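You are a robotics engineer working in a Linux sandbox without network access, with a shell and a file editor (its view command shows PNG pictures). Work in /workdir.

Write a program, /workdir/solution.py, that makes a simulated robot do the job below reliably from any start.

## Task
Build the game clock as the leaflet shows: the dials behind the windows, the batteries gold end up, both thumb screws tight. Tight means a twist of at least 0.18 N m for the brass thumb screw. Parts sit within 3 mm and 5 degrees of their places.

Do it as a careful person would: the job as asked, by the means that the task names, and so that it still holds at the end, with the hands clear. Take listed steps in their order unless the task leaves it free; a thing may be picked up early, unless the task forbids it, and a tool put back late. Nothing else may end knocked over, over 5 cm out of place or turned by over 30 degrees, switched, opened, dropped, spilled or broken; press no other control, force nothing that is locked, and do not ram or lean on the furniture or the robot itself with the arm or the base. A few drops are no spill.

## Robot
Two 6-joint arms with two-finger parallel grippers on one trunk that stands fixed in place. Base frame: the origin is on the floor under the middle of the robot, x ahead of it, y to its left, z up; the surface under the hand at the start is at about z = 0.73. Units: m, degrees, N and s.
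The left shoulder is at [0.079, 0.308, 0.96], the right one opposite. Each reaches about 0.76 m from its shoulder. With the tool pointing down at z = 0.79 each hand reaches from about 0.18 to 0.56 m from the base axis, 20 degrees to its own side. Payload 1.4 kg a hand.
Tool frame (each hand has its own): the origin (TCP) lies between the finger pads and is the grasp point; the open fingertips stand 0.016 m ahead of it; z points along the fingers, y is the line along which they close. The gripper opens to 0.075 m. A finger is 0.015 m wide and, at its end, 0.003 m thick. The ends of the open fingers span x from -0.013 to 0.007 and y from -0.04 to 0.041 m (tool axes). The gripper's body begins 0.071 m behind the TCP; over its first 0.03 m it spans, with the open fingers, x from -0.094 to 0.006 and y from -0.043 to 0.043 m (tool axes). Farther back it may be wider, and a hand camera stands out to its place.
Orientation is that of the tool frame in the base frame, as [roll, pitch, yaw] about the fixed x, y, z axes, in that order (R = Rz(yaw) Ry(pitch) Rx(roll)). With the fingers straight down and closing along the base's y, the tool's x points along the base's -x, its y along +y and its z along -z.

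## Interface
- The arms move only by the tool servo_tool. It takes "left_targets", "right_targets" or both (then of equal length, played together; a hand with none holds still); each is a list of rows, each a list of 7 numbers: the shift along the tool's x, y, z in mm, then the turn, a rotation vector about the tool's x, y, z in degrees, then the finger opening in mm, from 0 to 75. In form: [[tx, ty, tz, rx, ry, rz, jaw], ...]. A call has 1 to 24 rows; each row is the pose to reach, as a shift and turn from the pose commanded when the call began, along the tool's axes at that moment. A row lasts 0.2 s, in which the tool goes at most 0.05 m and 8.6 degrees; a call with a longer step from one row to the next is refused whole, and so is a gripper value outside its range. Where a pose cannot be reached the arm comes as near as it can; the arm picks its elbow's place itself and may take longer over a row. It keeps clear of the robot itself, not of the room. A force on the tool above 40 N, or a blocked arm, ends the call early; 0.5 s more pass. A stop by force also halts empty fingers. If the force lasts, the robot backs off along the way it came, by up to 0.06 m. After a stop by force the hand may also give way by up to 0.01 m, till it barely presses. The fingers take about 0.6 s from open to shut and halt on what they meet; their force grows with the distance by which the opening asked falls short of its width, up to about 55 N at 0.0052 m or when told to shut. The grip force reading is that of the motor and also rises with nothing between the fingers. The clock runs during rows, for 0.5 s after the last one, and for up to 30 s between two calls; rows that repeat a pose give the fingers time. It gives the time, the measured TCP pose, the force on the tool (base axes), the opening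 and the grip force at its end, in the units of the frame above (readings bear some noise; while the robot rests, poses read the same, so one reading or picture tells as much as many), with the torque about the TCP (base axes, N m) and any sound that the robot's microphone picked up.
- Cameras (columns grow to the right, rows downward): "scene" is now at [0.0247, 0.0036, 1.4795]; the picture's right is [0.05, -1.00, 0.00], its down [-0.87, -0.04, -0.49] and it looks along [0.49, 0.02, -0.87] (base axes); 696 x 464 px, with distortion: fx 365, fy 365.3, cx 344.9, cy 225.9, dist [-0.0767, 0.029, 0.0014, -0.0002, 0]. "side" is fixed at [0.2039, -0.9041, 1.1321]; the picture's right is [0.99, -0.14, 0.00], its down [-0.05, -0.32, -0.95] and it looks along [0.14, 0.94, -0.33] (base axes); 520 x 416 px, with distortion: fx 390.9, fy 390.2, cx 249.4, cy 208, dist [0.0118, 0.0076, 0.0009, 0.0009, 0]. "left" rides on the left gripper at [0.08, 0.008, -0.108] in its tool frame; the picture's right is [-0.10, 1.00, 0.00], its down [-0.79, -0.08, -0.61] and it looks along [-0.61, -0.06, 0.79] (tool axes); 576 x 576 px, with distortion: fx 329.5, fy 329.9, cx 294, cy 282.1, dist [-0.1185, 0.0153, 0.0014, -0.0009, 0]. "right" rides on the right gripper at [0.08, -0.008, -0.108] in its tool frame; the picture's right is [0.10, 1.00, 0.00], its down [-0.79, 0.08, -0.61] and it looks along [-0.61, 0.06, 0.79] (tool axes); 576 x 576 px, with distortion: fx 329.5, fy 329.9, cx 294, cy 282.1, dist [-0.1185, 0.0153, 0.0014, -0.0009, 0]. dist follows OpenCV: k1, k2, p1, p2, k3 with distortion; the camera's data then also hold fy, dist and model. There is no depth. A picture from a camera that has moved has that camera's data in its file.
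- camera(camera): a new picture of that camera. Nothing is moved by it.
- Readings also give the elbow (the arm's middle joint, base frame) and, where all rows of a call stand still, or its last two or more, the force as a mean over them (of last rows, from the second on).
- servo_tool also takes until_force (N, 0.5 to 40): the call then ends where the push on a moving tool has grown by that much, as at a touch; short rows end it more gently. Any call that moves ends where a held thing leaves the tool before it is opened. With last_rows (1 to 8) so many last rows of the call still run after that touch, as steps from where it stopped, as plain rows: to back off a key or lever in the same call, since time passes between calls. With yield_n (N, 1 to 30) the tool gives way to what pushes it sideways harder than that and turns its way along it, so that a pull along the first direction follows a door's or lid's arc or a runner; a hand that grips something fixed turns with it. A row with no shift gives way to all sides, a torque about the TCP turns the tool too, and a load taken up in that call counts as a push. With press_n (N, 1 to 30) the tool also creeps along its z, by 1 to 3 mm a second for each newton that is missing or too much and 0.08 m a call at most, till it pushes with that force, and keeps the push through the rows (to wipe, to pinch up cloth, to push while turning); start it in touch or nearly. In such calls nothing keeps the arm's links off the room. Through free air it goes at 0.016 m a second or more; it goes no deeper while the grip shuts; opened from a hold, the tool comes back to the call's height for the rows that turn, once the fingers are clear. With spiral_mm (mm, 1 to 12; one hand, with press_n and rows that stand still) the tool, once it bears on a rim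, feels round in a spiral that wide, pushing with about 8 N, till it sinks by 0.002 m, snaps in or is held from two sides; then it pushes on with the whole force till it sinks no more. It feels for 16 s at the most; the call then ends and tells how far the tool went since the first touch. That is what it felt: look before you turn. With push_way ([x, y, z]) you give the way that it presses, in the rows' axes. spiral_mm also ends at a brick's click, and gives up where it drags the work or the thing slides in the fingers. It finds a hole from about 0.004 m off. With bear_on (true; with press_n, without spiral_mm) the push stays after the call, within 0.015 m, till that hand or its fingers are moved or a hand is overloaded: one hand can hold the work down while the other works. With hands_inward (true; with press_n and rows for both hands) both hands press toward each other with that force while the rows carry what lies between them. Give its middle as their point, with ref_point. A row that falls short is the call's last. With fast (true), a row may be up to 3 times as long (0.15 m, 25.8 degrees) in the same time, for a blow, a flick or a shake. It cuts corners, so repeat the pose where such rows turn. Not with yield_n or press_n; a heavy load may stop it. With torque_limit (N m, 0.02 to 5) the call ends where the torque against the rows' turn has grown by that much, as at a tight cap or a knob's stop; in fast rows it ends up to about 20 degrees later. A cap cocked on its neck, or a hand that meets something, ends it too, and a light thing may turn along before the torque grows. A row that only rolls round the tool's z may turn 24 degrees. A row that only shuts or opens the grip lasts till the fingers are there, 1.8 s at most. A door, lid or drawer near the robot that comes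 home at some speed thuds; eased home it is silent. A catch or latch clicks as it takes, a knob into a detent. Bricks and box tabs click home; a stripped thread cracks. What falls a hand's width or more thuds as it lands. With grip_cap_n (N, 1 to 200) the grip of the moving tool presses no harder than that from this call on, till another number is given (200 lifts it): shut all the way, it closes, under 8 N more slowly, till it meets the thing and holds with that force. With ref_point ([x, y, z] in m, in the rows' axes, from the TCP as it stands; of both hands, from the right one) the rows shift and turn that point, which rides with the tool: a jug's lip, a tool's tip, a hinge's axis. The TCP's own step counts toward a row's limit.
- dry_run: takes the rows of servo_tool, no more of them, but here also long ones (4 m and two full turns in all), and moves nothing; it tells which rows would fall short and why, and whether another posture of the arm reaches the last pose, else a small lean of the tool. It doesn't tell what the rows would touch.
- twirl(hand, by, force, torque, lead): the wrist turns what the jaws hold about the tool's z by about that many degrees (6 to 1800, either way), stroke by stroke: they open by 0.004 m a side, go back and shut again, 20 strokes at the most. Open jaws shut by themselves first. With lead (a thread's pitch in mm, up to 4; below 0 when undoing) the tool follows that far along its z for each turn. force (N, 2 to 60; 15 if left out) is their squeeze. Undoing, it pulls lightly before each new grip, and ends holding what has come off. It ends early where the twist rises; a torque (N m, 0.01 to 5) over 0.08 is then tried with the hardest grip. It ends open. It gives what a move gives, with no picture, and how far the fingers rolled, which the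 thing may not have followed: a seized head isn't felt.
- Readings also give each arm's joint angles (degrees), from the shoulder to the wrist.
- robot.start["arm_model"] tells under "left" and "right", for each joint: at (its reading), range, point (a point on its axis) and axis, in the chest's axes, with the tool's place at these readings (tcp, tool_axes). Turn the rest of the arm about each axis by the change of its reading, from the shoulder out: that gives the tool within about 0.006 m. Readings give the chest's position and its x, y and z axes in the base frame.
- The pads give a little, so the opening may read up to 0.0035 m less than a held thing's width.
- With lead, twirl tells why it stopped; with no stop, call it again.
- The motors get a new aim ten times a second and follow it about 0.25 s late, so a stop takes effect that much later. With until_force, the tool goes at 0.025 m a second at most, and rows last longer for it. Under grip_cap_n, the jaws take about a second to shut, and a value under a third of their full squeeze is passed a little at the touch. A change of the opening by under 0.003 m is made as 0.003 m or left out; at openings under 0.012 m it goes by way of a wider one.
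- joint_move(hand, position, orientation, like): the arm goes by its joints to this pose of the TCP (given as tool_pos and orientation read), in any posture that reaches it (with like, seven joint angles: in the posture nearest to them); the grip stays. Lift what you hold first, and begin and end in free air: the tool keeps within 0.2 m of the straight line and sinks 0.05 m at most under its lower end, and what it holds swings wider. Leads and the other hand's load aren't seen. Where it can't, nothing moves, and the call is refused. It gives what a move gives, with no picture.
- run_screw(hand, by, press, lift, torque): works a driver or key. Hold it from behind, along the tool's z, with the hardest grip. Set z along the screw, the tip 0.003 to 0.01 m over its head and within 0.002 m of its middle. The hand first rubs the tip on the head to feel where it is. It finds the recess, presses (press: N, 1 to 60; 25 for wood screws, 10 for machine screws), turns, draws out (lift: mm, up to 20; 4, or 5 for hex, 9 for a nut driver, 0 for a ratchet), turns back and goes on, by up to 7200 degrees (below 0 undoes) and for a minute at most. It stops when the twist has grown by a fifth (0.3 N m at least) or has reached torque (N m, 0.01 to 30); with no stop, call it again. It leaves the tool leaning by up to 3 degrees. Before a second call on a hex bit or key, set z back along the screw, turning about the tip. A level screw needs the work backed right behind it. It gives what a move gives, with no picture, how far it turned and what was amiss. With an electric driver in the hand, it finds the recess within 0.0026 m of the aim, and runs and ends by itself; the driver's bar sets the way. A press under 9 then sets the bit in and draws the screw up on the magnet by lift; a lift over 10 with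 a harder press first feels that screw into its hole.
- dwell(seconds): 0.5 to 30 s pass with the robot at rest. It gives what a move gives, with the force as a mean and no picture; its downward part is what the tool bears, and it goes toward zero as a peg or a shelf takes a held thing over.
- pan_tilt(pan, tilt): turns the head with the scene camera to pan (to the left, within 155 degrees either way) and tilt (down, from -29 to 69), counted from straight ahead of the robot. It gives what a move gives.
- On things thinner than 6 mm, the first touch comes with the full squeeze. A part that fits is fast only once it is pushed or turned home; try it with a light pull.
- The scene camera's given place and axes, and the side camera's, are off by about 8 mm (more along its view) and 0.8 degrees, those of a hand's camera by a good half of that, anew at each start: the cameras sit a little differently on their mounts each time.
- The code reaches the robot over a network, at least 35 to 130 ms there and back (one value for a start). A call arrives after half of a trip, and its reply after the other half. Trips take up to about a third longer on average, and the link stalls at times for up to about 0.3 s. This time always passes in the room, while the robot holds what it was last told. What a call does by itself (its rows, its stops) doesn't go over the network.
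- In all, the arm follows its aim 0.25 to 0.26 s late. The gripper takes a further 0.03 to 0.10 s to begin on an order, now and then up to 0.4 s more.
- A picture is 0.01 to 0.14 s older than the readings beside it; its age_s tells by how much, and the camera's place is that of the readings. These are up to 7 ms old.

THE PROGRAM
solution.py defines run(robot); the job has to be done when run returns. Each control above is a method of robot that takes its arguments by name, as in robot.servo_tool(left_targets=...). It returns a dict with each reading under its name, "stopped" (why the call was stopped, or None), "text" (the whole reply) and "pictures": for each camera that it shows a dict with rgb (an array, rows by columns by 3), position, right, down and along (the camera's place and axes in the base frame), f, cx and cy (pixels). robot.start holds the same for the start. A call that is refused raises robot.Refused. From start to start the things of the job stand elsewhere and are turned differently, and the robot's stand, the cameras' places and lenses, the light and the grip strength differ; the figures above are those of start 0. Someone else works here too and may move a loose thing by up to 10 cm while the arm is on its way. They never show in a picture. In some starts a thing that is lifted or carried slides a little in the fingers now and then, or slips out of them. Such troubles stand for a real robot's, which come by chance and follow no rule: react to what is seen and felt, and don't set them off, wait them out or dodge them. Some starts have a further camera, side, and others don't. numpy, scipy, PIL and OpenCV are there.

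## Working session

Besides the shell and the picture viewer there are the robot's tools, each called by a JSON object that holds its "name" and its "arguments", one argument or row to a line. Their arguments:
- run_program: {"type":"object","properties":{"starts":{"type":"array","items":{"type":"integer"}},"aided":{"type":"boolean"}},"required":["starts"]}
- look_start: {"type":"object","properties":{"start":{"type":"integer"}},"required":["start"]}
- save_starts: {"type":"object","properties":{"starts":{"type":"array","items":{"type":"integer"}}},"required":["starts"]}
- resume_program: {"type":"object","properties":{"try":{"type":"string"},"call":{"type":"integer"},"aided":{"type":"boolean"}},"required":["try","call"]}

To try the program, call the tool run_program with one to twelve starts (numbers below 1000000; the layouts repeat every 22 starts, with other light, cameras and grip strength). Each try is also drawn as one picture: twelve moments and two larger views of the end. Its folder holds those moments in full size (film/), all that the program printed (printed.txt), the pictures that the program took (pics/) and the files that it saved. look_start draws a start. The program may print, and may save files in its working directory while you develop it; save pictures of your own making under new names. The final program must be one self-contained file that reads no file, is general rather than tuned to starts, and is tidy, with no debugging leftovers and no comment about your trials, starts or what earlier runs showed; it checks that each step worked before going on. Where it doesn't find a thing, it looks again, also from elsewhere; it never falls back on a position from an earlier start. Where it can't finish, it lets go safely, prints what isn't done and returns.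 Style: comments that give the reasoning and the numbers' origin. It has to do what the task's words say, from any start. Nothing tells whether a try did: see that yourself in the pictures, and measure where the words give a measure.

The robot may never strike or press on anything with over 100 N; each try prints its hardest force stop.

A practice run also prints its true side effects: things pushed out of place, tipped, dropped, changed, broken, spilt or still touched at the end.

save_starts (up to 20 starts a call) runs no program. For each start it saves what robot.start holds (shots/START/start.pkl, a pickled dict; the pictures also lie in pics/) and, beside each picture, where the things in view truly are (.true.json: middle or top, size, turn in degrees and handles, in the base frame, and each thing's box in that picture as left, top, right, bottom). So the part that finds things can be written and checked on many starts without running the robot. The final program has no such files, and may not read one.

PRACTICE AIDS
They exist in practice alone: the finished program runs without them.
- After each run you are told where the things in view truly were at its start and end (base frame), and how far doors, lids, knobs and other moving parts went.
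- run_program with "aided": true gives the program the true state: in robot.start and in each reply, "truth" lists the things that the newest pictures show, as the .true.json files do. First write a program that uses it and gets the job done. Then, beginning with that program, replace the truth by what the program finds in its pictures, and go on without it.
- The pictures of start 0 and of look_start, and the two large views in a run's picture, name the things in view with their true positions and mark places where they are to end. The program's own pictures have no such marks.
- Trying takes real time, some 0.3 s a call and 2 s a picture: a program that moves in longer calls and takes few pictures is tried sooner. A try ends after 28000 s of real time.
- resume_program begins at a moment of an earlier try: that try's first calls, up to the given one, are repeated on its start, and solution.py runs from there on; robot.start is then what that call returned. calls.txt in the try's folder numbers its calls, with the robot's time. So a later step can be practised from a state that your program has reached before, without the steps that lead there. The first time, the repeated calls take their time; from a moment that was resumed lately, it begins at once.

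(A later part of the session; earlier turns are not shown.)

```bash
cd /workdir; cat src/00_head.py src/10_geometry.py src/20_kinematics.py src/30_shapes.py src/35_parts.py
```

```text
"""Build the game clock with two soft arms and their hand cameras.

The arms' readings are degrees off and their joints stick, so nothing is done blind:

* every part has a solid model that is fitted to the edges in the hand cameras' pictures;
* one Kalman filter holds the poses of all parts together with the errors of both arms;
* grips and paths are searched against those models;
* a part is put into its hole by light, measured pecks, and is looked at afterwards.

Lengths are in metres and angles in radians, except in the part drawings (mm).
"""
import cv2
import numpy as np
from scipy.spatial.transform import Rotation

MM = 1e-3
DEG = np.pi / 180
TABLE = 0.73  # height of the table top, as the task gives it
X, Y, Z = np.eye(3)


def say(*a):  # DEV
    print(*[np.round(x / np.repeat((MM, DEG), 3), 1).tolist() if getattr(x, 'shape', 0) == (6,) else x for x in a])  # DEV


class Trouble(Exception):
    """A step did not work; the caller looks again, at this thing above all, and tries anew."""

    def __init__(self, message, thing=None):
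        super().__init__(message)
        self.thing = thing


class Stopped(Trouble):
    """A move ended early."""
# ------------------------------------------------------------------------------- geometry
# A pose is a 4 x 4 matrix; a small motion is (shift, rotation vector). Most take stacks.

def turn(vector):
    vector = np.asarray(vector, float)
    return Rotation.from_rotvec(vector.reshape(-1, 3)).as_matrix().reshape(vector.shape + (3,))


def about(axis, angle):
    return turn(np.multiply.outer(angle, axis))


def pose(R=np.eye(3), p=(0, 0, 0)):
    T = np.zeros(np.broadcast_shapes(np.shape(R)[:-2], np.shape(p)[:-1]) + (4, 4))
    T[..., :3, :3], T[..., :3, 3], T[..., 3, 3] = R, p, 1
    return T


def shifted(T, shift):
    return pose(T[..., :3, :3], T[..., :3, 3] + shift)


def inv(T):
    R = np.swapaxes(T[..., :3, :3], -1, -2)
    return pose(R, -(R @ T[..., :3, 3:])[..., 0])


def apply(T, points):
    """Points (n, 3) under one pose or under each of a stack; one point (3,) likewise."""
    points = np.asarray(points, float)
    if points.ndim == 1:
        return T[..., :3, :3] @ points + T[..., :3, 3]
    return points @ np.swapaxes(T[..., :3, :3], -1, -2) + T[..., None, :3, 3]


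def nudge(motion):
    return pose(turn(motion[..., 3:]), motion[..., :3])


def gap(A, B):
    """The motion in A's axes that leads from A to B."""
    D = inv(A) @ B
    return np.concatenate([D[..., :3, 3], Rotation.from_matrix(D[..., :3, :3]).as_rotvec()], -1)


def adjoint(T):
    """Carries a small motion from the axes of T into those of its parent."""
    R = T[:3, :3]
    return np.block([[R, np.cross(T[:3, 3], R.T).T], [np.zeros((3, 3)), R]])


def norm(v):
    return np.sqrt(np.sum(np.square(v), -1))


def unit(v):
    return v / (norm(v)[..., None] + 1e-12)


def angle_between(a, b):
    return np.arctan2(norm(np.cross(a, b)), np.sum(np.multiply(a, b), -1))


def swing(a, b):
    """The least rotation that takes direction a to direction b."""
    return about(unit(np.cross(a, b)), angle_between(a, b))


def spread(shift, rotation):
    """Covariance of a small motion from standard deviations in mm and degrees."""
    return np.diag(np.r_[np.broadcast_to(shift, 3) * MM, np.broadcast_to(rotation, 3) * DEG] ** 2)


def grid(*axes):
    return np.stack(np.meshgrid(*axes, indexing="ij"), -1).reshape(-1, len(axes))
# ----------------------------------------------------------------------------- kinematics
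# The chain of robot.start["arm_model"], restated with zero angles where the upper arm stands
# upright, the forearm level and the fingers point down.

UPPER_ARM, FOREARM, WRIST_DROP = 0.264, np.array([0.245, 0, 0.06]), 0.074
JOINTS = (((0, 0, 0), Z), ((0.02, 0, 0), Y), (UPPER_ARM * Z, Y), (FOREARM, Y),
          (-WRIST_DROP * Z, X), ((0, 0, 0), Z))
FLANGE = pose(np.diag([-1.0, 1, -1]), (-0.044, 0, -0.1663))
LOW = np.array([-148, -88, -88, -178, -88, -118]) * DEG
HIGH = np.array([173, 118, 85, -2, 88, 118]) * DEG


def chain(base, q):
    """The frames of the six joints and of the tool, for joint angles (..., 6)."""
    frames = [base]
    for j, (offset, axis) in enumerate(JOINTS):
        frames.append(frames[-1] @ pose(about(axis, q[..., j]), offset))
    return frames[1:] + [frames[-1] @ FLANGE]


def solve(base, tool):
    """Joint angles (elbow up) for tool poses; NaN where the arm is too short."""
    wrist = inv(base) @ tool @ inv(FLANGE)
    p = wrist[..., :3, 3]
    q1 = np.arctan2(p[..., 1], p[..., 0])
    R = about(Z, -q1) @ wrist[..., :3, :3]
    pitch = np.arctan2(R[..., 0, 2], R[..., 2, 2])
    out = np.hypot(p[..., 0], p[..., 1]) - JOINTS[1][0][0] + WRIST_DROP * np.sin(pitch)
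    up = p[..., 2] + WRIST_DROP * np.cos(pitch)
    fore = norm(FOREARM)
    cosine = (out ** 2 + up ** 2 - UPPER_ARM ** 2 - fore ** 2) / (2 * UPPER_ARM * fore)
    bend = np.arccos(np.where(np.abs(cosine) <= 1, cosine, np.nan))
    q2 = np.arctan2(out, up) - np.arctan2(fore * np.sin(bend), UPPER_ARM + fore * np.cos(bend))
    q3 = bend - np.arctan2(FOREARM[0], FOREARM[2])
    return np.stack([q1, q2, q3, pitch - q2 - q3, -np.arcsin(np.clip(R[..., 1, 2], -1, 1)),
                     np.arctan2(R[..., 1, 0], R[..., 1, 1])], -1)


def jacobian(frames):
    """Motion of the tool per joint, as (velocity of the base origin, spin) in base axes."""
    axes = np.stack([F[..., :3, :3] @ axis for F, (_, axis) in zip(frames, JOINTS)], -2)
    points = np.stack([F[..., :3, 3] for F in frames[:6]], -2)
    return np.swapaxes(np.concatenate([np.cross(points, axes), axes], -1), -1, -2)


def levers(frames, point, force):
    """The torque on each joint of a force that acts at a point."""
    return np.einsum("...ij,...i->...j", jacobian(frames),
                     np.concatenate([np.broadcast_to(force, point.shape), np.cross(point, force)], -1))


def room(q):
    """How far the joints are from their limits; the elbow's limit is the stretched arm."""
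    stretch = q[..., 2] + np.arctan2(FOREARM[0], FOREARM[2])
    least = np.minimum(np.minimum(q - LOW, HIGH - q).min(-1), stretch - 12 * DEG)
    return np.nan_to_num(least, nan=-1.0)
# --------------------------------------------------------------------------------- shapes

# Colours as a white-balanced hand camera shows them when the table's green reads 85.
PAINT = {"table": (37, 85, 85), "wood": (72, 40, 23), "pine": (170, 155, 120),
         "brass": (125, 98, 18), "orange": (145, 58, 17), "red": (135, 30, 30),
         "blue": (9, 29, 80), "dark": (24, 25, 28), "white": (178, 180, 180),
         "hole": (5, 5, 5), "steel": (45, 62, 62), "thread": (140, 140, 135), "slot": (95, 80, 60),
         "glass": (120, 135, 140), "bezel": (70, 80, 15)}
COLOURS = list(PAINT)
UNSEEN = len(COLOURS)  # the label of pixels that tell nothing


def box(colour, x, y, z, solid=True):
    span = np.sort([x, y, z], 1) * MM
    return span.mean(1), np.diff(span)[:, 0] / 2, (0, 1, 2), False, COLOURS.index(colour), solid


def rod(colour, radius, span, at=(0, 0), axis=2, solid=True):
    """A cylinder along z or y. Its numbers are kept in an order that puts the axis last."""
    return (np.r_[at, np.mean(span)] * MM, np.array([radius, radius, np.ptp(span) / 2]) * MM,
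            (0, 1, 2) if axis == 2 else (0, 2, 1), True, COLOURS.index(colour), solid)


def disc(colour, radius, level, at=(0, 0), axis=2):
    """A hole or a ring, drawn as a film on the face that lies at this level."""
    return rod(colour, radius, (level - 0.1, level + 0.1), at, axis, solid=False)


class Shape:
    """A union of boxes and cylinders."""

    def __init__(self, pieces):
        self.centre, self.half, self.order, self.round, self.colour, self.solid = map(
            np.array, zip(*pieces))
        self.back = np.argsort(self.order, 1)
        every = np.arange(len(pieces))
        self.corners = np.stack([self.place(every, c) for c in grid(*[(-1, 1)] * 3)], 1)
        self.low, self.high = self.corners.min((0, 1)), self.corners.max((0, 1))
        self.middle, self.radius = (self.low + self.high) / 2, norm(self.high - self.low) / 2
        self.skin, self.normal, self.tint, self.area = self.surface(self.radius / 9)
        self.body = self.surface(max(self.radius / 7, 3 * MM), rims=True)[0]

    def place(self, piece, u):
        """Points of pieces, from coordinates that run from -1 to 1 across each."""
        return np.take_along_axis(self.centre[piece] + self.half[piece] * u, self.back[piece], -1)

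    def surface(self, step, rims=False):
        """Points on the outside, with their normals, colours and the area each stands for."""
        piece, spots, normals, areas = [], [], [], []
        for i, half in enumerate(self.half):
            counts = np.maximum(np.round(2 * half / step), 1).astype(int)
            ticks = [np.linspace(-1, 1, n + 1) if rims else (np.arange(n) + 0.5) * 2 / n - 1
                     for n in counts]
            cell = 2 * half / counts
            faces = []
            for k in (2,) if self.round[i] else range(3):
                for side in (-1, 1):
                    u = grid(*ticks[:k], [side], *ticks[k + 1:])
                    u = u[norm(u[:, :2]) <= 1] if self.round[i] else u
                    faces.append((u, np.eye(3)[k] * side + 0 * u, cell.prod() / cell[k]))
            if self.round[i]:
                n = max(8, 3 * counts[0])
                a, z = grid(np.arange(n) * 2 * np.pi / n, ticks[2]).T
                u = np.c_[np.cos(a), np.sin(a), z]
                faces.append((u, u * (1, 1, 0), 2 * np.pi * half[0] / n * cell[2]))
            for u, normal, area in faces:
                piece += [i] * len(u)
                areas += [area] * len(u)
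                spots.append(u)
                normals.append(normal[:, self.back[i]])
        piece, normals = np.array(piece), np.vstack(normals)
        points = self.place(piece, np.vstack(spots))
        outside = self.distances(points + normals * 0.02 * MM).min(-1) > 0
        outside &= self.solid[piece] | (not rims)
        return points[outside], normals[outside], self.colour[piece][outside], np.array(areas)[outside]

    def distances(self, points, pieces=slice(None)):
        """Signed distance of points from each piece (a lower bound near its edges)."""
        half, rods = self.half[pieces], self.round[pieces]
        d = np.abs(points[..., self.order[pieces]] - self.centre[pieces])
        d[..., rods, 0] = d[..., rods, 1] = np.hypot(d[..., rods, 0], d[..., rods, 1])
        d -= half
        d[..., rods, 1] = -1
        return norm(np.maximum(d, 0)) + np.minimum(d.max(-1), 0)

    def distance(self, points):
        batches = np.array_split(points, len(points) // 4000 + 1)
        return np.concatenate([self.distances(batch, self.solid).min(-1) for batch in batches])

    def cast(self, eye, rays):
        """Where rays first meet the shape: their length, the colour and the kind of face."""
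        start = (eye[self.order] - self.centre).astype(np.float32)
        way = rays.astype(np.float32)[:, self.order] + np.float32(1e-9)
        middle, across = -start / way, self.half.astype(np.float32) / np.abs(way)
        near, far = middle - across, middle + across
        r = self.round
        a = np.sum(way[:, r, :2] ** 2, -1)
        middle = -np.sum(way[:, r, :2] * start[r, :2], -1) / a
        miss = (way[:, r, 0] * start[r, 1] - way[:, r, 1] * start[r, 0]) ** 2 / a
        across = np.sqrt(np.maximum(self.half[r, 0] ** 2 - miss, 0) / a)
        near[:, r, :2], far[:, r, :2] = (middle - across)[..., None], (middle + across)[..., None]
        length = near.max(-1)
        length[(length >= far.min(-1)) | (length <= 0)] = np.inf
        every, first = np.arange(len(rays)), length.argmin(1)
        return length[every, first], self.colour[first], self.order[first, near[every, first].argmax(-1)]

    def edges(self, eye, step):
        """Points along all edges and outlines: their piece, place in it and direction."""
        piece, spots, ways = [], [], []
        for i, half in enumerate(self.half):
            ticks = [(np.arange(n) + 0.5) * 2 / max(n, 1) - 1
                     for n in np.round(2 * half / step).astype(int)]
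            if self.round[i]:
                n = max(10, int(2 * np.pi * half[0] / step))
                a, z = grid(np.arange(n) * 2 * np.pi / n, (-1, 1)).T
                rims = np.c_[np.cos(a), np.sin(a), z], np.c_[-np.sin(a), np.cos(a), 0 * z]
                x, y, _ = eye[self.order[i]] - self.centre[i]
                graze = np.arccos(min(1, half[0] / np.hypot(x, y)))
                a, z = grid(np.arctan2(y, x) + np.array([-graze, graze]), ticks[2]).T
                lines = [rims, (np.c_[np.cos(a), np.sin(a), z], Z)]
            else:
                lines = [(grid(*[ticks[k] if j == k else (-1, 1) for j in range(3)]), np.eye(3)[k])
                         for k in range(3)]
            for u, way in lines:
                piece += [i] * len(u)
                spots.append(u)
                ways.append((way + 0 * u)[:, self.back[i]])
        return np.array(piece), np.vstack(spots), np.vstack(ways)
# ---------------------------------------------------------------------------------- parts
# Drawings in mm, measured in close pictures. Each part stands upright on z = 0, with x along
# it; windows and dials face -y.

def both(make):
    return make(-1) + make(1)


def plunger(colour):
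    return [rod(colour, 11.9, (28, 40)), rod("steel", 3.7, (0, 28))]


def windows():
    return both(lambda s: [rod("bezel", 30.5, (-37, -36), (s * 43, 48.2), 1),
                           disc("steel", 27.6, -37, (s * 43, 48.2), 1)])


def fittings(level):
    """Handle, bushes and screw holes on the top's face, which lies at this level."""
    return [box("brass", (-16.5, 16.5), (-6.5, 6.5), (level, level + 16.6))] + both(
        lambda s: [rod("brass", 8.1, (level, level + 8.3), (s * 43, 0)),
                   disc("hole", 4, level + 8.3, (s * 43, 0)), disc("hole", 3.6, level, (s * 95, 0))])


DRAWINGS = {
    "case": [box("wood", (-82, 82), (-36, -30), (2, 104)), box("wood", (-82, 82), (30, 36), (2, 104)),
             box("dark", (-82, 82), (-30, 30), (2.5, 16)), box("dark", (-82, 82), (5.5, 30), (16, 74)),
             box("dark", (-10.4, 10.4), (-26, 5.5), (16, 74)), box("dark", (-6, 6), (-26, 30), (74, 92)),
             rod("steel", 1.7, (92, 102))] + windows()
    + both(lambda s: [box("wood", (s * 82, s * 108), (-36, 36), (2, 104)),
                      box("dark", (s * 75.6, s * 82), (-26, 5.5), (16, 74)),
                      box("dark", (-6, 6), (s * 7, s * 9.3), (92, 96.5)),
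                      disc("brass", 5.7, 104, (s * 95, 0)), disc("hole", 2.7, 104.1, (s * 95, 0)),
                      disc("hole", 7.3, 74, (s * 43, 19.3))]),
    "closed case": [box("wood", (-108, 108), (-36, 36), (2, 110.4))] + windows() + fittings(110.4),
    "pane": [box("glass", (-81, 81), (-1.5, 1.5), (0, 86))],
    "movement": [box("dark", (-32, 32), (-14.6, 14.8), (0, 64)),
                 box("white", (-32, 32), (-14.8, -14.6), (0, 64)), box("red", (-6.9, 6.9), (5, 14.8), (64, 76))],
    "battery": [rod("blue", 6.8, (0, 34.7)), rod("brass", 6.8, (34.7, 48.7)), rod("white", 2.6, (48.7, 50))],
    "rocker": [box("orange", (-55, 55), (-6.1, 6.1), (0, 8)), disc("hole", 2.2, 8), disc("hole", 2.2, 0)],
    "top": [box("wood", (-108, 108), (-36, 36), (6, 12.4))] + fittings(12.4)
    + both(lambda s: [box("wood", (s * 72, s * 80), (-28, 28), (0, 6))]),
    "black plunger": plunger("dark"),
    "white plunger": plunger("white"),
    "screw": [rod("brass", 11.8, (21, 31)), rod("brass", 6.7, (16, 21)), rod("thread", 2.4, (0, 16))],
    "holder": [box("pine", (-80, 80), (-25, 25), (0, 22))],
    "rocker rest": [box("pine", (-50, 50), (-20, 20), (0, 2))]
    + both(lambda s: [box("pine", (s * 36, s * 44), (-20, 20), (2, 12))]),
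    "pane holder": [box("pine", (-95, 95), (-25, 25), (0, 20)),
                    box("slot", (-82, 82), (-2, 2), (19.9, 20.1), solid=False)],
}
SHAPES = {kind: Shape(pieces) for kind, pieces in DRAWINGS.items()}
ROUND = ("battery", "black plunger", "white plunger", "screw")
HALF_TURN = pose(about(Z, np.pi))

# The colour by which each kind is first noticed, large and sure kinds before small ones.
SIGNS = {"wood": ("case", "closed case", "top"), "pine": ("pane holder", "holder", "rocker rest"),
         "red": ("movement",), "orange": ("rocker",), "blue": ("battery",), "brass": ("screw", "battery"),
         "white": ("white plunger",), "dark": ("black plunger",)}

# How things can lie: turned about their x and y by so many degrees. A screw or a plunger on
# its side leans on its head's rim and on its tip.
LIES = {"movement": ((0, 0), (90, 0), (-90, 0), (0, 90), (0, -90)),
        "battery": ((0, 0), (90, 0)), "rocker": ((0, 0), (90, 0)),
        "black plunger": ((0, 0), (74, 0), (180, 0)), "white plunger": ((0, 0), (74, 0), (180, 0)),
        "screw": ((66, 0), (90, 0), (180, 0))}


def alike(kind, T):
    """The poses in which a part at T is just the same."""
    if kind in ROUND:
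        # Counted from the one whose y is level, the line along which a lying part is gripped.
        level = T @ pose(about(Z, np.arctan2(T[2, 1], T[2, 0]) * (abs(T[2, 2]) < 0.999)))
        return level @ pose(about(Z, np.arange(24) * 15 * DEG))
    if kind == "rocker":
        over = pose(about(X, np.pi), 8 * MM * Z)
        return T @ np.array([np.eye(4), HALF_TURN, over, HALF_TURN @ over])
    return T @ np.array([np.eye(4), HALF_TURN][:1 + (kind in ("pane", "top"))])


def like(kind, T, wanted):
    """Of the poses that are like T, the one that is turned most nearly as the wanted one."""
    if kind in ROUND:
        return pose(swing(wanted[:3, 2], T[:3, 2]) @ wanted[:3, :3], T[:3, 3])
    poses = alike(kind, T)
    return poses[norm(gap(poses, wanted)[:, 3:]).argmin()]


def resting(kind, lie):
    """The pose of a part that lies so on z = 0, with its middle over the origin."""
    shape, R = SHAPES[kind], about(Y, lie[1] * DEG) @ about(X, lie[0] * DEG)
    lowest = (shape.body @ R[2]).min() if any(lie) else 0
    return pose(R, -(R @ shape.middle) * (1, 1, 0) - lowest * Z)


RESTING = {kind: [resting(kind, lie) for lie in LIES.get(kind, [(0, 0)])] for kind in SHAPES}

# The least and the most that a blob of such a colour covers (square mm).
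SIZES = {"wood": (3000, 90000), "pine": (1200, 50000), "red": (40, 900), "orange": (300, 4000),
         "blue": (30, 1800), "brass": (120, 1600), "white": (180, 1800), "dark": (180, 1800)}
```

```bash
cd /workdir; cat src/40_vision.py src/45_arm.py
```

```text
# --------------------------------------------------------------------------------- vision

# Edges are sought in these mixtures of R, G and B; brightness counts little, since shadows
# change it too.
MIX = np.array([[1, -0.5, -0.5], [0, 0.87, -0.87], [0.2, 0.2, 0.2]], np.float32)
PAINT_MIX = np.array(list(PAINT.values())) @ MIX.T

# Typical looks of each colour in light, in shade and (brass) when it mirrors the table:
# log(R / G), log(B / G) and log(G / the table's G), each channel raised by 8 against noise.
LOOKS = {"table": ((-0.75, 0, 0), (-0.5, 0, 0.3), (-0.75, -0.03, -0.7), (-0.38, 0, 0.3)),
         "wood": ((0.5, -0.5, -0.6), (0.33, -0.3, -0.3), (0.5, -0.35, -1.3), (0.25, -0.3, -1.0)),
         "pine": ((0.08, -0.25, 0.6), (0.05, -0.35, -0.1), (0.05, -0.18, 0.7)),
         "brass": ((0.25, -1.2, 0.2), (0.2, -0.7, 0.5), (0.1, -1.2, -0.6), (-0.25, -0.9, -0.8)),
         "orange": ((0.75, -1.0, -0.2), (0.62, -0.55, 0.1)),
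         "red": ((1.25, -0.05, -0.7), (0.8, 0, -0.2)),
         "blue": ((-0.8, 0.8, -0.8), (-0.6, 0.5, -1.1)),
         "dark": ((0, 0.05, -0.9), (0, 0, -1.7), (-0.25, 0, -1.3), (-0.05, 0.03, -0.25)),
         "white": ((0, 0, 0.8), (-0.08, 0, 0.45))}


def colour_table():
    """The nearest look for each cell of a grid over the three logarithms (16 steps a unit)."""
    looks = np.array(sum(LOOKS.values(), ()))
    names = np.array([COLOURS.index(name) for name in LOOKS for _ in LOOKS[name]], np.uint8)
    ticks = np.arange(-40, 40) / 16
    return np.array([names[norm((grid([red], ticks, ticks)[:, None] - looks) * (1, 1, 0.3)).argmin(1)]
                     for red in ticks]).reshape(80, 80, 80)


def agreement():
    """What a label (column) says for a surface of a colour (row): 1 for it, below 0 against."""
    table = np.full((len(COLOURS), UNSEEN + 1), -1.0, np.float32)
    table[:, COLOURS.index("table")], table[:, UNSEEN] = -1.5, 0
    np.fill_diagonal(table, 1)
    for colour, label, value in (("wood", "dark", 0), ("wood", "orange", 0.3), ("wood", "pine", -0.3),
                                 ("pine", "white", 0.3), ("white", "pine", 0), ("orange", "wood", 0), ("orange", "brass", 0.3),
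                                 ("brass", "wood", 0), ("brass", "pine", 0), ("brass", "dark", 0),
                                 ("blue", "dark", 0), ("dark", "wood", -0.3), ("dark", "table", -0.5),
                                 ("hole", "dark", 1), ("hole", "wood", 0), ("thread", "white", 2),
                                 ("thread", "dark", 1), ("thread", "pine", 1), ("thread", "brass", 0)):
        table[COLOURS.index(colour), COLOURS.index(label)] = value
    table[[COLOURS.index(colour) for colour in ("steel", "glass", "slot", "bezel")]] = 0
    return table


LABELS, AGREE = colour_table(), agreement()


class Lens:
    def __init__(self, picture):
        self.f = np.array([picture["f"], picture["fy"]])
        self.centre = np.array([picture["cx"], picture["cy"]])
        self.dist = np.array(picture["dist"], float)
        self.size = np.array(picture["rgb"].shape[1::-1])

    def project(self, points):
        """Pixels of points in the camera's axes; those behind it land far outside."""
        depth = np.maximum(points[..., 2], 5 * MM)
        x, y = points[..., 0] / depth, points[..., 1] / depth
        k1, k2, p1, p2, k3 = self.dist
        r = np.minimum(x * x + y * y, 4)
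        gain = 1 + r * (k1 + r * (k2 + r * k3))
        seen = np.stack([x * gain + 2 * p1 * x * y + p2 * (r + 2 * x * x),
                         y * gain + 2 * p2 * x * y + p1 * (r + 2 * y * y)], -1)
        return np.where(depth[..., None] > 5 * MM, np.clip(seen, -3, 3), -3) * self.f + self.centre

    def rays(self, pixels):
        K = np.array([[self.f[0], 0, self.centre[0]], [0, self.f[1], self.centre[1]], Z])
        flat = cv2.undistortPointsIter(np.asarray(pixels, float).reshape(-1, 1, 2), K, self.dist,
                                       None, None, (cv2.TERM_CRITERIA_COUNT, 15, 0))
        return np.c_[flat[:, 0], np.ones(len(flat))]


def lookup(image, pixels):
    """An image's values at pixels; its border stands for everything outside."""
    u = np.clip(pixels[..., 0] + 0.5, 0, image.shape[1] - 1).astype(int)
    v = np.clip(pixels[..., 1] + 0.5, 0, image.shape[0] - 1).astype(int)
    return image[v, u]


def cast(scene, rays):
    """Casts camera rays at (shape, pose) pairs; what they miss is taken for table."""
    depth, colour, face = np.full(len(rays), 9.0), np.zeros(len(rays), int), np.zeros(len(rays), int)
    ways = unit(rays)
    for shape, T in scene:
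        middle = apply(T, shape.middle)
        near = np.flatnonzero(norm(middle - ways * (ways @ middle)[:, None]) < shape.radius)
        if len(near):
            found = shape.cast(inv(T)[:3, 3], rays[near] @ T[:3, :3])
            first = found[0] < depth[near]
            depth[near[first]], colour[near[first]], face[near[first]] = (a[first] for a in found)
    return depth, colour, face


class View:
    """One picture, with its colours sorted out and the robot's own hand masked."""

    def __init__(self, picture, lens, exposure):
        self.lens = lens
        rgb = cv2.GaussianBlur(picture["rgb"].astype(np.float32), (0, 0), 0.7)
        # The grey gripper body fills the bottom middle of every picture: the white reference.
        height, width = rgb.shape[:2]
        grey = rgb[-height // 10:, 2 * width // 5:3 * width // 5].mean((0, 1))
        rgb *= grey[1] / grey
        log = np.log(rgb + 8)
        red, blue = log[..., 0] - log[..., 1], log[..., 2] - log[..., 1]
        teal = rgb[::4, ::4, 1][(red[::4, ::4] < -0.45) & (np.abs(blue[::4, ::4]) < 0.2)]
        self.exposure = float(np.median(teal)) if len(teal) > 800 else exposure
        self.features = rgb @ MIX.T * np.float32(PAINT["table"][1] / self.exposure)
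        cells = (np.clip(a * 16 + 40.5, 0, 79).astype(np.uint8)
                 for a in (red, blue, log[..., 1] - np.float32(np.log(self.exposure + 8))))
        self.light = cv2.dilate(self.features[..., 2], np.ones((5, 5)))
        self.colours = LABELS[tuple(cells)]
        self.labels = self.colours

    def hide(self, mask):
        self.labels = np.where(mask, np.uint8(UNSEEN), self.colours)

    def marks(self, shape, T, others):
        """The edges of a shape at pose T that should show, among the other things.

        Returns points on them, the direction across each and the step of colour that way. A
        crease within one colour has a step of unknown sign, and so has mirroring steel.
        """
        pixel = norm(apply(T, shape.middle)) / self.lens.f[0]
        piece, spot, way = shape.edges(inv(T)[:3, 3], pixel * np.clip(shape.radius / pixel / 25, 3, 8))
        points = shape.place(piece, spot)
        seen = apply(T, points)
        keep = np.flatnonzero(lookup(self.labels, self.lens.project(seen)) != UNSEEN)
        seen = seen[keep]
        across = unit(np.cross(seen, way[keep] @ T[:3, :3].T))
        ray, aside = seen / seen[:, 2:], across * 1.3 / self.lens.f[0]
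        found = cast([(shape, T)] + others, np.vstack([ray, ray - aside, ray + aside]))
        depth, colour, face = (a.reshape(3, -1) for a in found)
        plain = colour[1] == colour[2]
        shows = ~plain | (face[1] != face[2]) | (np.abs(depth[1] - depth[2]) > 8 * MM)
        shows &= depth[0] > seen[:, 2] - 0.6 * MM
        step = PAINT_MIX[colour[2]] - PAINT_MIX[colour[1]] * ~plain[:, None]
        plain |= (colour[1:] == COLOURS.index("steel")).any(0)
        keep = keep[shows]
        self.dev = piece[keep], spot[keep]  # DEV
        return points[keep], across[shows] @ T[:3, :3], step[shows], plain[shows]

    def slopes(self, T, points, across):
        """Where marks fall, their normals there, and how far a small motion moves them."""
        seen = apply(T, points)
        pixels = self.lens.project(seen)
        by_axis = (self.lens.project(seen[:, None] + T[:3, :3].T * 1e-5) - pixels[:, None]) / 1e-5
        along = np.einsum("nk,nkp->np", np.cross(across, seen @ T[:3, :3]), by_axis)
        normals = unit(along[:, ::-1] * (1, -1))
        normals *= np.sign(np.einsum("nk,nkp,np->n", across, by_axis, normals))[:, None]
        slope = np.einsum("nkp,np->nk", by_axis, normals)
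        return pixels, normals, np.c_[slope, np.cross(points, slope)]

    def crossings(self, pixels, normals, step, plain, reach):
        """Edges of the right colour step along each normal: offsets and strengths (0 to 1)."""
        offsets = np.arange(-reach - 1.5, reach + 1.6, 0.5)
        profile = 0
        for aside in (-1.2, 0, 1.2):
            at = (pixels + aside * normals[:, ::-1] * (1, -1))[:, None] + offsets[:, None] * normals[:, None]
            profile = profile + cv2.remap(self.features, at.astype(np.float32), None, cv2.INTER_LINEAR,
                                          borderMode=cv2.BORDER_REPLICATE) / 3
        rise = np.einsum("nsk,nk->ns", profile[:, 4:] - profile[:, :-4], unit(step))
        rise[plain] = np.abs(rise[plain])
        before, here, after = rise[:, :-2], rise[:, 1:-1], rise[:, 2:]
        # Steps under 2 are grain; a third of the expected step counts in full.
        full = np.clip(norm(step) / 3, 6, 18)[:, None]
        strength = np.clip((here - 2) / full, 0, 1) * (here >= before) * (here > after)
        fine = 0.25 * np.clip((before - after) / np.minimum(before - 2 * here + after, -1e-6), -1, 1)
        return offsets[3:-3] + fine, strength

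    def search(self, T, marks, prior, rng):
        """The motion within the prior that lays the most marks on edges (cross-entropy search)."""
        points, across, step, plain = (m[::len(m) // 200 + 1] for m in marks)
        pixels, normals, J = self.slopes(T, points, across)
        doubt = np.sqrt(np.einsum("ni,ij,nj->n", J, prior, J).mean())
        if doubt < 0.6:
            return np.zeros(6)
        reach = int(min(3.5 * doubt + 2, 45))
        strength = self.crossings(pixels, normals, step, plain, reach)[1] * np.where(plain, 0.4, 1)[:, None]
        root = np.linalg.cholesky(prior)
        J, mean, scatter = J @ root, np.zeros(6), np.eye(6) * 1.5
        for _ in range(6):
            blur = max(0.35 * np.sqrt(np.einsum("ni,ij,nj->n", J, scatter, J).mean()), 0.7)
            bell = np.exp(-0.5 * (np.arange(-int(6 * blur), int(6 * blur) + 1) / (2 * blur)) ** 2)
            near = np.minimum(cv2.filter2D(strength, -1, bell[None], borderType=cv2.BORDER_CONSTANT), 1)
            tries = np.vstack([mean, rng.multivariate_normal(mean, scatter, 400)])
            column = np.clip((tries @ J.T + reach) * 2 + 0.5, 0, near.shape[1] - 1).astype(int)
            score = 60 * near[np.arange(len(J)), column].mean(1) - 0.5 * norm(tries) ** 2
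            best = tries[np.argsort(-score)[:24]]
            mean, scatter = best[:8].mean(0), np.cov(best.T) + 0.05 * scatter
        return root @ mean

    def align(self, marker, T, prior, rng):
        """Fits a pose near T (with this covariance) to the edges that marker(pose) names.

        Returns the motion from T, the edges' information on it (matrix, vector) and the share
        of the clear edges that were found; None if too little of the thing shows.
        """
        marks = marker(T)
        if len(marks[0]) < 10:
            return None
        motion = self.search(T, marks, prior, rng)
        if motion.any():
            marks = marker(T @ nudge(motion))
        points, across, step, plain = marks
        # An edge has to show if its colours differ well, unless it lies in deep shade.
        lit = lookup(self.light, self.lens.project(apply(T @ nudge(motion), points))) > 17
        clear = ~plain & (norm(step) > 25) & lit
        if clear.sum() < 8:
            return None
        stiffness = np.linalg.inv(prior)
        for reach, soft in ((4, 1.5), (3, 1.0), (2, 0.7), (2, 0.5), (2, 0.5)):
            pixels, normals, J = self.slopes(T @ nudge(motion), points, across)
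            offsets, strength = self.crossings(pixels, normals, step, plain, reach)
            pick = np.arange(len(J)), (strength * np.exp(-(offsets / reach) ** 2)).argmax(1)
            offsets, strength = offsets[pick], strength[pick]
            # A mark is good to 0.7 px. Beyond 60 marks, more of them share the same errors.
            weight = strength * np.where(plain, 0.4, 1) / (1 + (offsets / soft) ** 2)
            weight /= 0.7 ** 2 * max(1, weight.sum() / 60)
            matrix = J.T @ (J * weight[:, None])
            vector = J.T @ (weight * offsets) + matrix @ motion
            motion = np.linalg.solve(matrix + stiffness, vector)
        self.fit = pixels, normals, offsets, strength, marks  # DEV
        # A long thing that has slid along itself misses only its ends, so the direction in
        # which the fewest edges are found counts as much as all the others.
        found = (strength > 0.3) & (np.abs(offsets) < 1.2) & clear
        A, B = (normals[m].T @ normals[m] + 1.5 * np.eye(2) for m in (clear, found))
        return motion, matrix, vector, (found.sum() / clear.sum() + np.linalg.eigvals(np.linalg.solve(A, B)).real.min()) / 2

    def match(self, shape, T, labels):
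        """The area (px) of a shape at poses T whose colours agree with the labels, less that
        of the colours that don't. Only faces turned away are taken as hidden."""
        seen = apply(T, shape.skin)
        facing = np.maximum(-np.sum(seen * (shape.normal @ np.swapaxes(T[..., :3, :3], -1, -2)), -1), 0)
        area = shape.area * facing * self.lens.f.prod() / norm(seen) ** 3
        return np.sum(area * AGREE[shape.tint, lookup(labels, self.lens.project(seen))], -1)

    def outline(self, shape, T, margin):
        """A mask of all that a shape covers, grown by a margin (px)."""
        mask = np.zeros(self.labels.shape, np.uint8)
        seen = apply(T, shape.body)
        if seen[:, 2].max() > 0.02:
            hull = cv2.convexHull(self.lens.project(seen[seen[:, 2] > 0.02]).round().astype(np.int32))
            cv2.fillConvexPoly(mask, hull, 1)
            cv2.polylines(mask, [hull], True, 1, 2 * margin + 1)
        return mask > 0

    def check(self, shape, T, others):
        """Compares the picture's colours with a shape at pose T.

        Returns how well they agree on its visible part (up to 1), how much of its main colour
        lies unexplained just outside it (as a share of that part), and that part's share.
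        """
        pixels = self.lens.project(apply(T, shape.body))
        low, high = np.clip([pixels.min(0), pixels.max(0)], -0.3 * self.lens.size, 1.3 * self.lens.size)
        step = max((high - low).max() / 44, 0.7)
        ticks = [np.arange(a - 5 * step, b + 5 * step, step) for a, b in zip(low, high)]
        pixels = grid(*ticks)
        rays, label = self.lens.rays(pixels), lookup(self.labels, pixels)
        (depth, colour, _), behind = cast([(shape, T)], rays), cast(others, rays)[0]
        covers = (depth < 9).reshape(len(ticks[0]), -1).astype(np.uint8)
        shows = (depth < behind + MM) & (depth < 9) & (label != UNSEEN)
        telling = shows & AGREE[colour].any(1)
        if not telling.any():
            return 1, 0, shows.sum() / (covers.sum() + 1)
        fringe = (cv2.dilate(covers, np.ones((11, 11))) > cv2.dilate(covers, np.ones((3, 3)))).ravel()
        spill = fringe & (behind >= 9) & (label == shape.colour[0])
        return AGREE[colour, label][telling].mean(), spill.sum() / telling.sum(), shows.sum() / covers.sum()

    def guess(self, kind, rest, colour, blob, labels, camera, rng):
        """The places and turns on the table at which a kind, lying so, best explains a blob:
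        (score, pose) of the best, and of the best that is turned clearly otherwise."""
        shape, sign = SHAPES[kind], COLOURS.index(colour)
        key = apply(rest, shape.skin[shape.tint == sign].mean(0))
        way = camera[:3, :3] @ self.lens.rays(blob.mean(0))[0]
        spot = camera[:3, 3] + way * (TABLE + key[2] - camera[2, 3]) / min(way[2], -0.05)
        size = np.r_[[0.25 * shape.skin[shape.tint == sign].std(0).max() + MM] * 2, 0.2]
        # Each eighth of a turn has its own search, so that no direction is lost early.
        sectors = 1 if kind in ROUND and abs(rest[2, 2]) > 0.99 else 8
        best = np.c_[np.tile(spot[:2], (sectors, 1)), np.arange(sectors) * np.pi / 4]
        for shrink in (1.8, 1.2, 0.7, 0.4, 0.2):
            tries = best[:, None] + rng.normal(0, size * shrink, (len(best), 14, 3)) * (np.arange(14) > 0)[:, None]
            poses = pose(about(Z, tries[..., 2]), tries * (1, 1, 0) + TABLE * Z) @ shifted(rest, -key * (1, 1, 0))
            score = self.match(shape, inv(camera) @ poses, labels)
            pick = np.arange(len(best)), score.argmax(1)
            best, poses, score = tries[pick], poses[pick], score[pick]
            if shrink == 1.2:
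                best = best[np.argsort(-score)[:4]]
        first = score.argmax()
        period = 1 if kind in ROUND + ("movement", "case", "closed case") else 2
        turned = np.flatnonzero(np.cos(period * (best[:, 2] - best[first, 2])) < 0.8)
        return [(score[i], poses[i]) for i in [first, *turned[np.argsort(-score[turned])[:1]]]]
# ------------------------------------------------------------------------ model of an arm

# A finger in the tool frame (mm), measured with the other hand's camera. At each z: the x of
# its slanted far edge and its thickness; the edge near the camera runs straight along z.
FINGER = np.array([(16, -6, 2.5), (0, -19, 4.5), (-12, -30, 7), (-35, -53, 14.5), (-46, -72, 19),
                   (-52, -94, 22), (-59, -94, 25)]) * MM
FINGER_NEAR = 6.5 * MM


def finger(z):
    return (np.interp(-z, -FINGER[:, 0], FINGER[:, k]) for k in (1, 2))


class Arm:
    """Where an arm truly is, from its readings and from the errors found so far.

    The errors come in six groups of six. For each joint: a fixed offset, sag in proportion
    to the hand's lever, play that falls to the side of the last motion, and a drift that
    takes up the rest and is forgotten as the arm moves on. Then the small displacements of
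    the arm's base and of the camera on its mount.
    """
    # The pitch and the lean of the wrist give the most: about 2 degrees for 0.3 m of lever.
    USUAL = np.array([[0] * 6, (0, 0.3, 0.1, 2.0, 2.4, 0), (-0.15, 0, 0, 0, -0.03, 0)] + [[0] * 6] * 3) * DEG
    DOUBT = np.r_[np.array([0.8, 0.8, 0.8, 2, 2, 2, 0.01, 0.3, 0.3, 0.7, 0.9, 1.5,
                            0.08, 0.05, 0.05, 0.08, 0.1, 0.1, 0.12, 0.12, 0.12, 0.2, 0.2, 0.2]) * DEG,
                  np.sqrt(np.diag(spread(1, (0.15, 0.15, 0.01)))), np.sqrt(np.diag(spread(5, 0.5)))]

    def __init__(self, name, slot, start):
        self.name, self.slots = name, slice(slot, slot + 36)
        points = np.add(start["arm_model"][name]["point"], start["chest position"])
        self.base = pose(p=np.round((*points[0, :2], points[1, 2]), 3))
        self.errors, self.side, self.q = self.USUAL.copy(), np.zeros(6), None
        self.read(start)
        picture = start["pictures"][name]
        axes = Rotation.from_matrix(np.c_[picture["right"], picture["down"], picture["along"]])
        self.mount = inv(chain(self.base, self.q)[-1]) @ pose(axes.as_matrix(), picture["position"])
        self.lens, self.exposure, self.gauged = Lens(picture), PAINT["table"][1], []

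    def read(self, reply):
        """Takes the motors' angles from the tool's pose, which is given more finely than they."""
        R = Rotation.from_euler("xyz", reply[self.name + "_orientation"], degrees=True).as_matrix()
        q = solve(self.base, pose(R, reply[self.name + "_tool_pos"]))
        if np.isnan(q).any():
            mirror = -1 if self.name == "left" else 1
            q = (np.delete(reply[self.name + "_joint angles"], 2) - (0, 0, 90, 90, 90, 0)) * DEG
            q *= (mirror, 1, 1, 1, -mirror, -mirror)
        self.q, self.width = q, max(reply[self.name + "_width"], 0)

    def lever(self, q):
        frames = chain(self.base, q)
        return levers(frames, apply(frames[-1], (-0.04, 0, -0.1)), -Z / 0.3)

    def bend(self, q, side):
        offset, sag, play, drift = self.errors[:4]
        return offset + sag * self.lever(q) + play * side + drift

    def frames(self, q=None, side=0):
        """The true frames at these motor angles, or as the arm stands."""
        if q is None:
            q, side = self.q, self.side
        return chain(self.base @ nudge(self.errors[4]), q + self.bend(q, side))

    def tool(self, q=None, side=0):
        return self.frames(q, side)[-1]

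    def angles(self, tool, side=0):
        """The motor angles that bring the tool to these true poses."""
        q = solve(self.base @ nudge(self.errors[4]), tool)
        known = np.nan_to_num(q)
        return q - self.bend(known - self.errors[0], side)

    def eye(self):
        return self.mount @ nudge(self.errors[5])

    def camera(self):
        return self.tool() @ self.eye()

    def sway(self, camera=False):
        """The motion of the tool or the camera, in base axes, for each of the errors."""
        J = jacobian(self.frames())
        return np.hstack([J, J * self.lever(self.q), J * self.side, J, adjoint(self.base),
                          adjoint(self.camera()) * camera])

    def mask(self, width, margin):
        """The pixels that the hand covers; below the fingers' roots nothing is of use."""
        mask = np.zeros(self.lens.size[::-1], np.uint8)
        for side in (-1, 1):
            rings = [[(x, side * (width / 2 + y), z) for x in (far, FINGER_NEAR) for y in (0, thick)]
                     for z, far, thick in FINGER]
            rings = self.lens.project(apply(inv(self.eye()), np.array(rings))).round().astype(np.int32)
            for pair in zip(rings, rings[1:]):
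                hull = cv2.convexHull(np.vstack(pair))
                cv2.fillConvexPoly(mask, hull, 1)
                cv2.polylines(mask, [hull], True, 1, 2 * margin + 1)
        root = self.lens.project(apply(inv(self.eye()), (FINGER_NEAR, 0, FINGER[-1, 0])))
        mask[int(root[1]) - 15:] = mask[:3] = mask[:, :3] = mask[:, -3:] = 1
        return mask > 0

    def finger_marks(self, T):
        """The outline of the fingertips, as marks for View.align; T is the tool in the camera."""
        z = np.linspace(14, -10, 13) * MM
        far, thick = finger(z)
        points, across = [], []
        for side in (-1, 1):
            outer = np.c_[0 * z + FINGER_NEAR, side * (self.width / 2 + thick), z]
            inner = np.c_[far, 0 * z + side * self.width / 2, z]
            tip = np.array([FINGER_NEAR, side * (self.width / 2 + FINGER[0, 2] / 2), FINGER[0, 0]])
            lines = [(outer, side * Y), (tip + np.outer(np.linspace(-0.4, 0.4, 5), Y * MM), Z)]
            for line, outward in lines + [(inner, -side * Y)] * (self.width > 0.03):
                way = unit(np.cross(line - inv(T)[:3, 3], np.gradient(line, axis=0)))
                points.append(line)
                across.append(way * np.sign(way @ outward)[:, None])
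        points = np.vstack(points)
        step = PAINT_MIX[COLOURS.index("table")] - PAINT_MIX[COLOURS.index("dark")]
        return points, np.vstack(across), step + 0 * points, np.zeros(len(points), bool)
```

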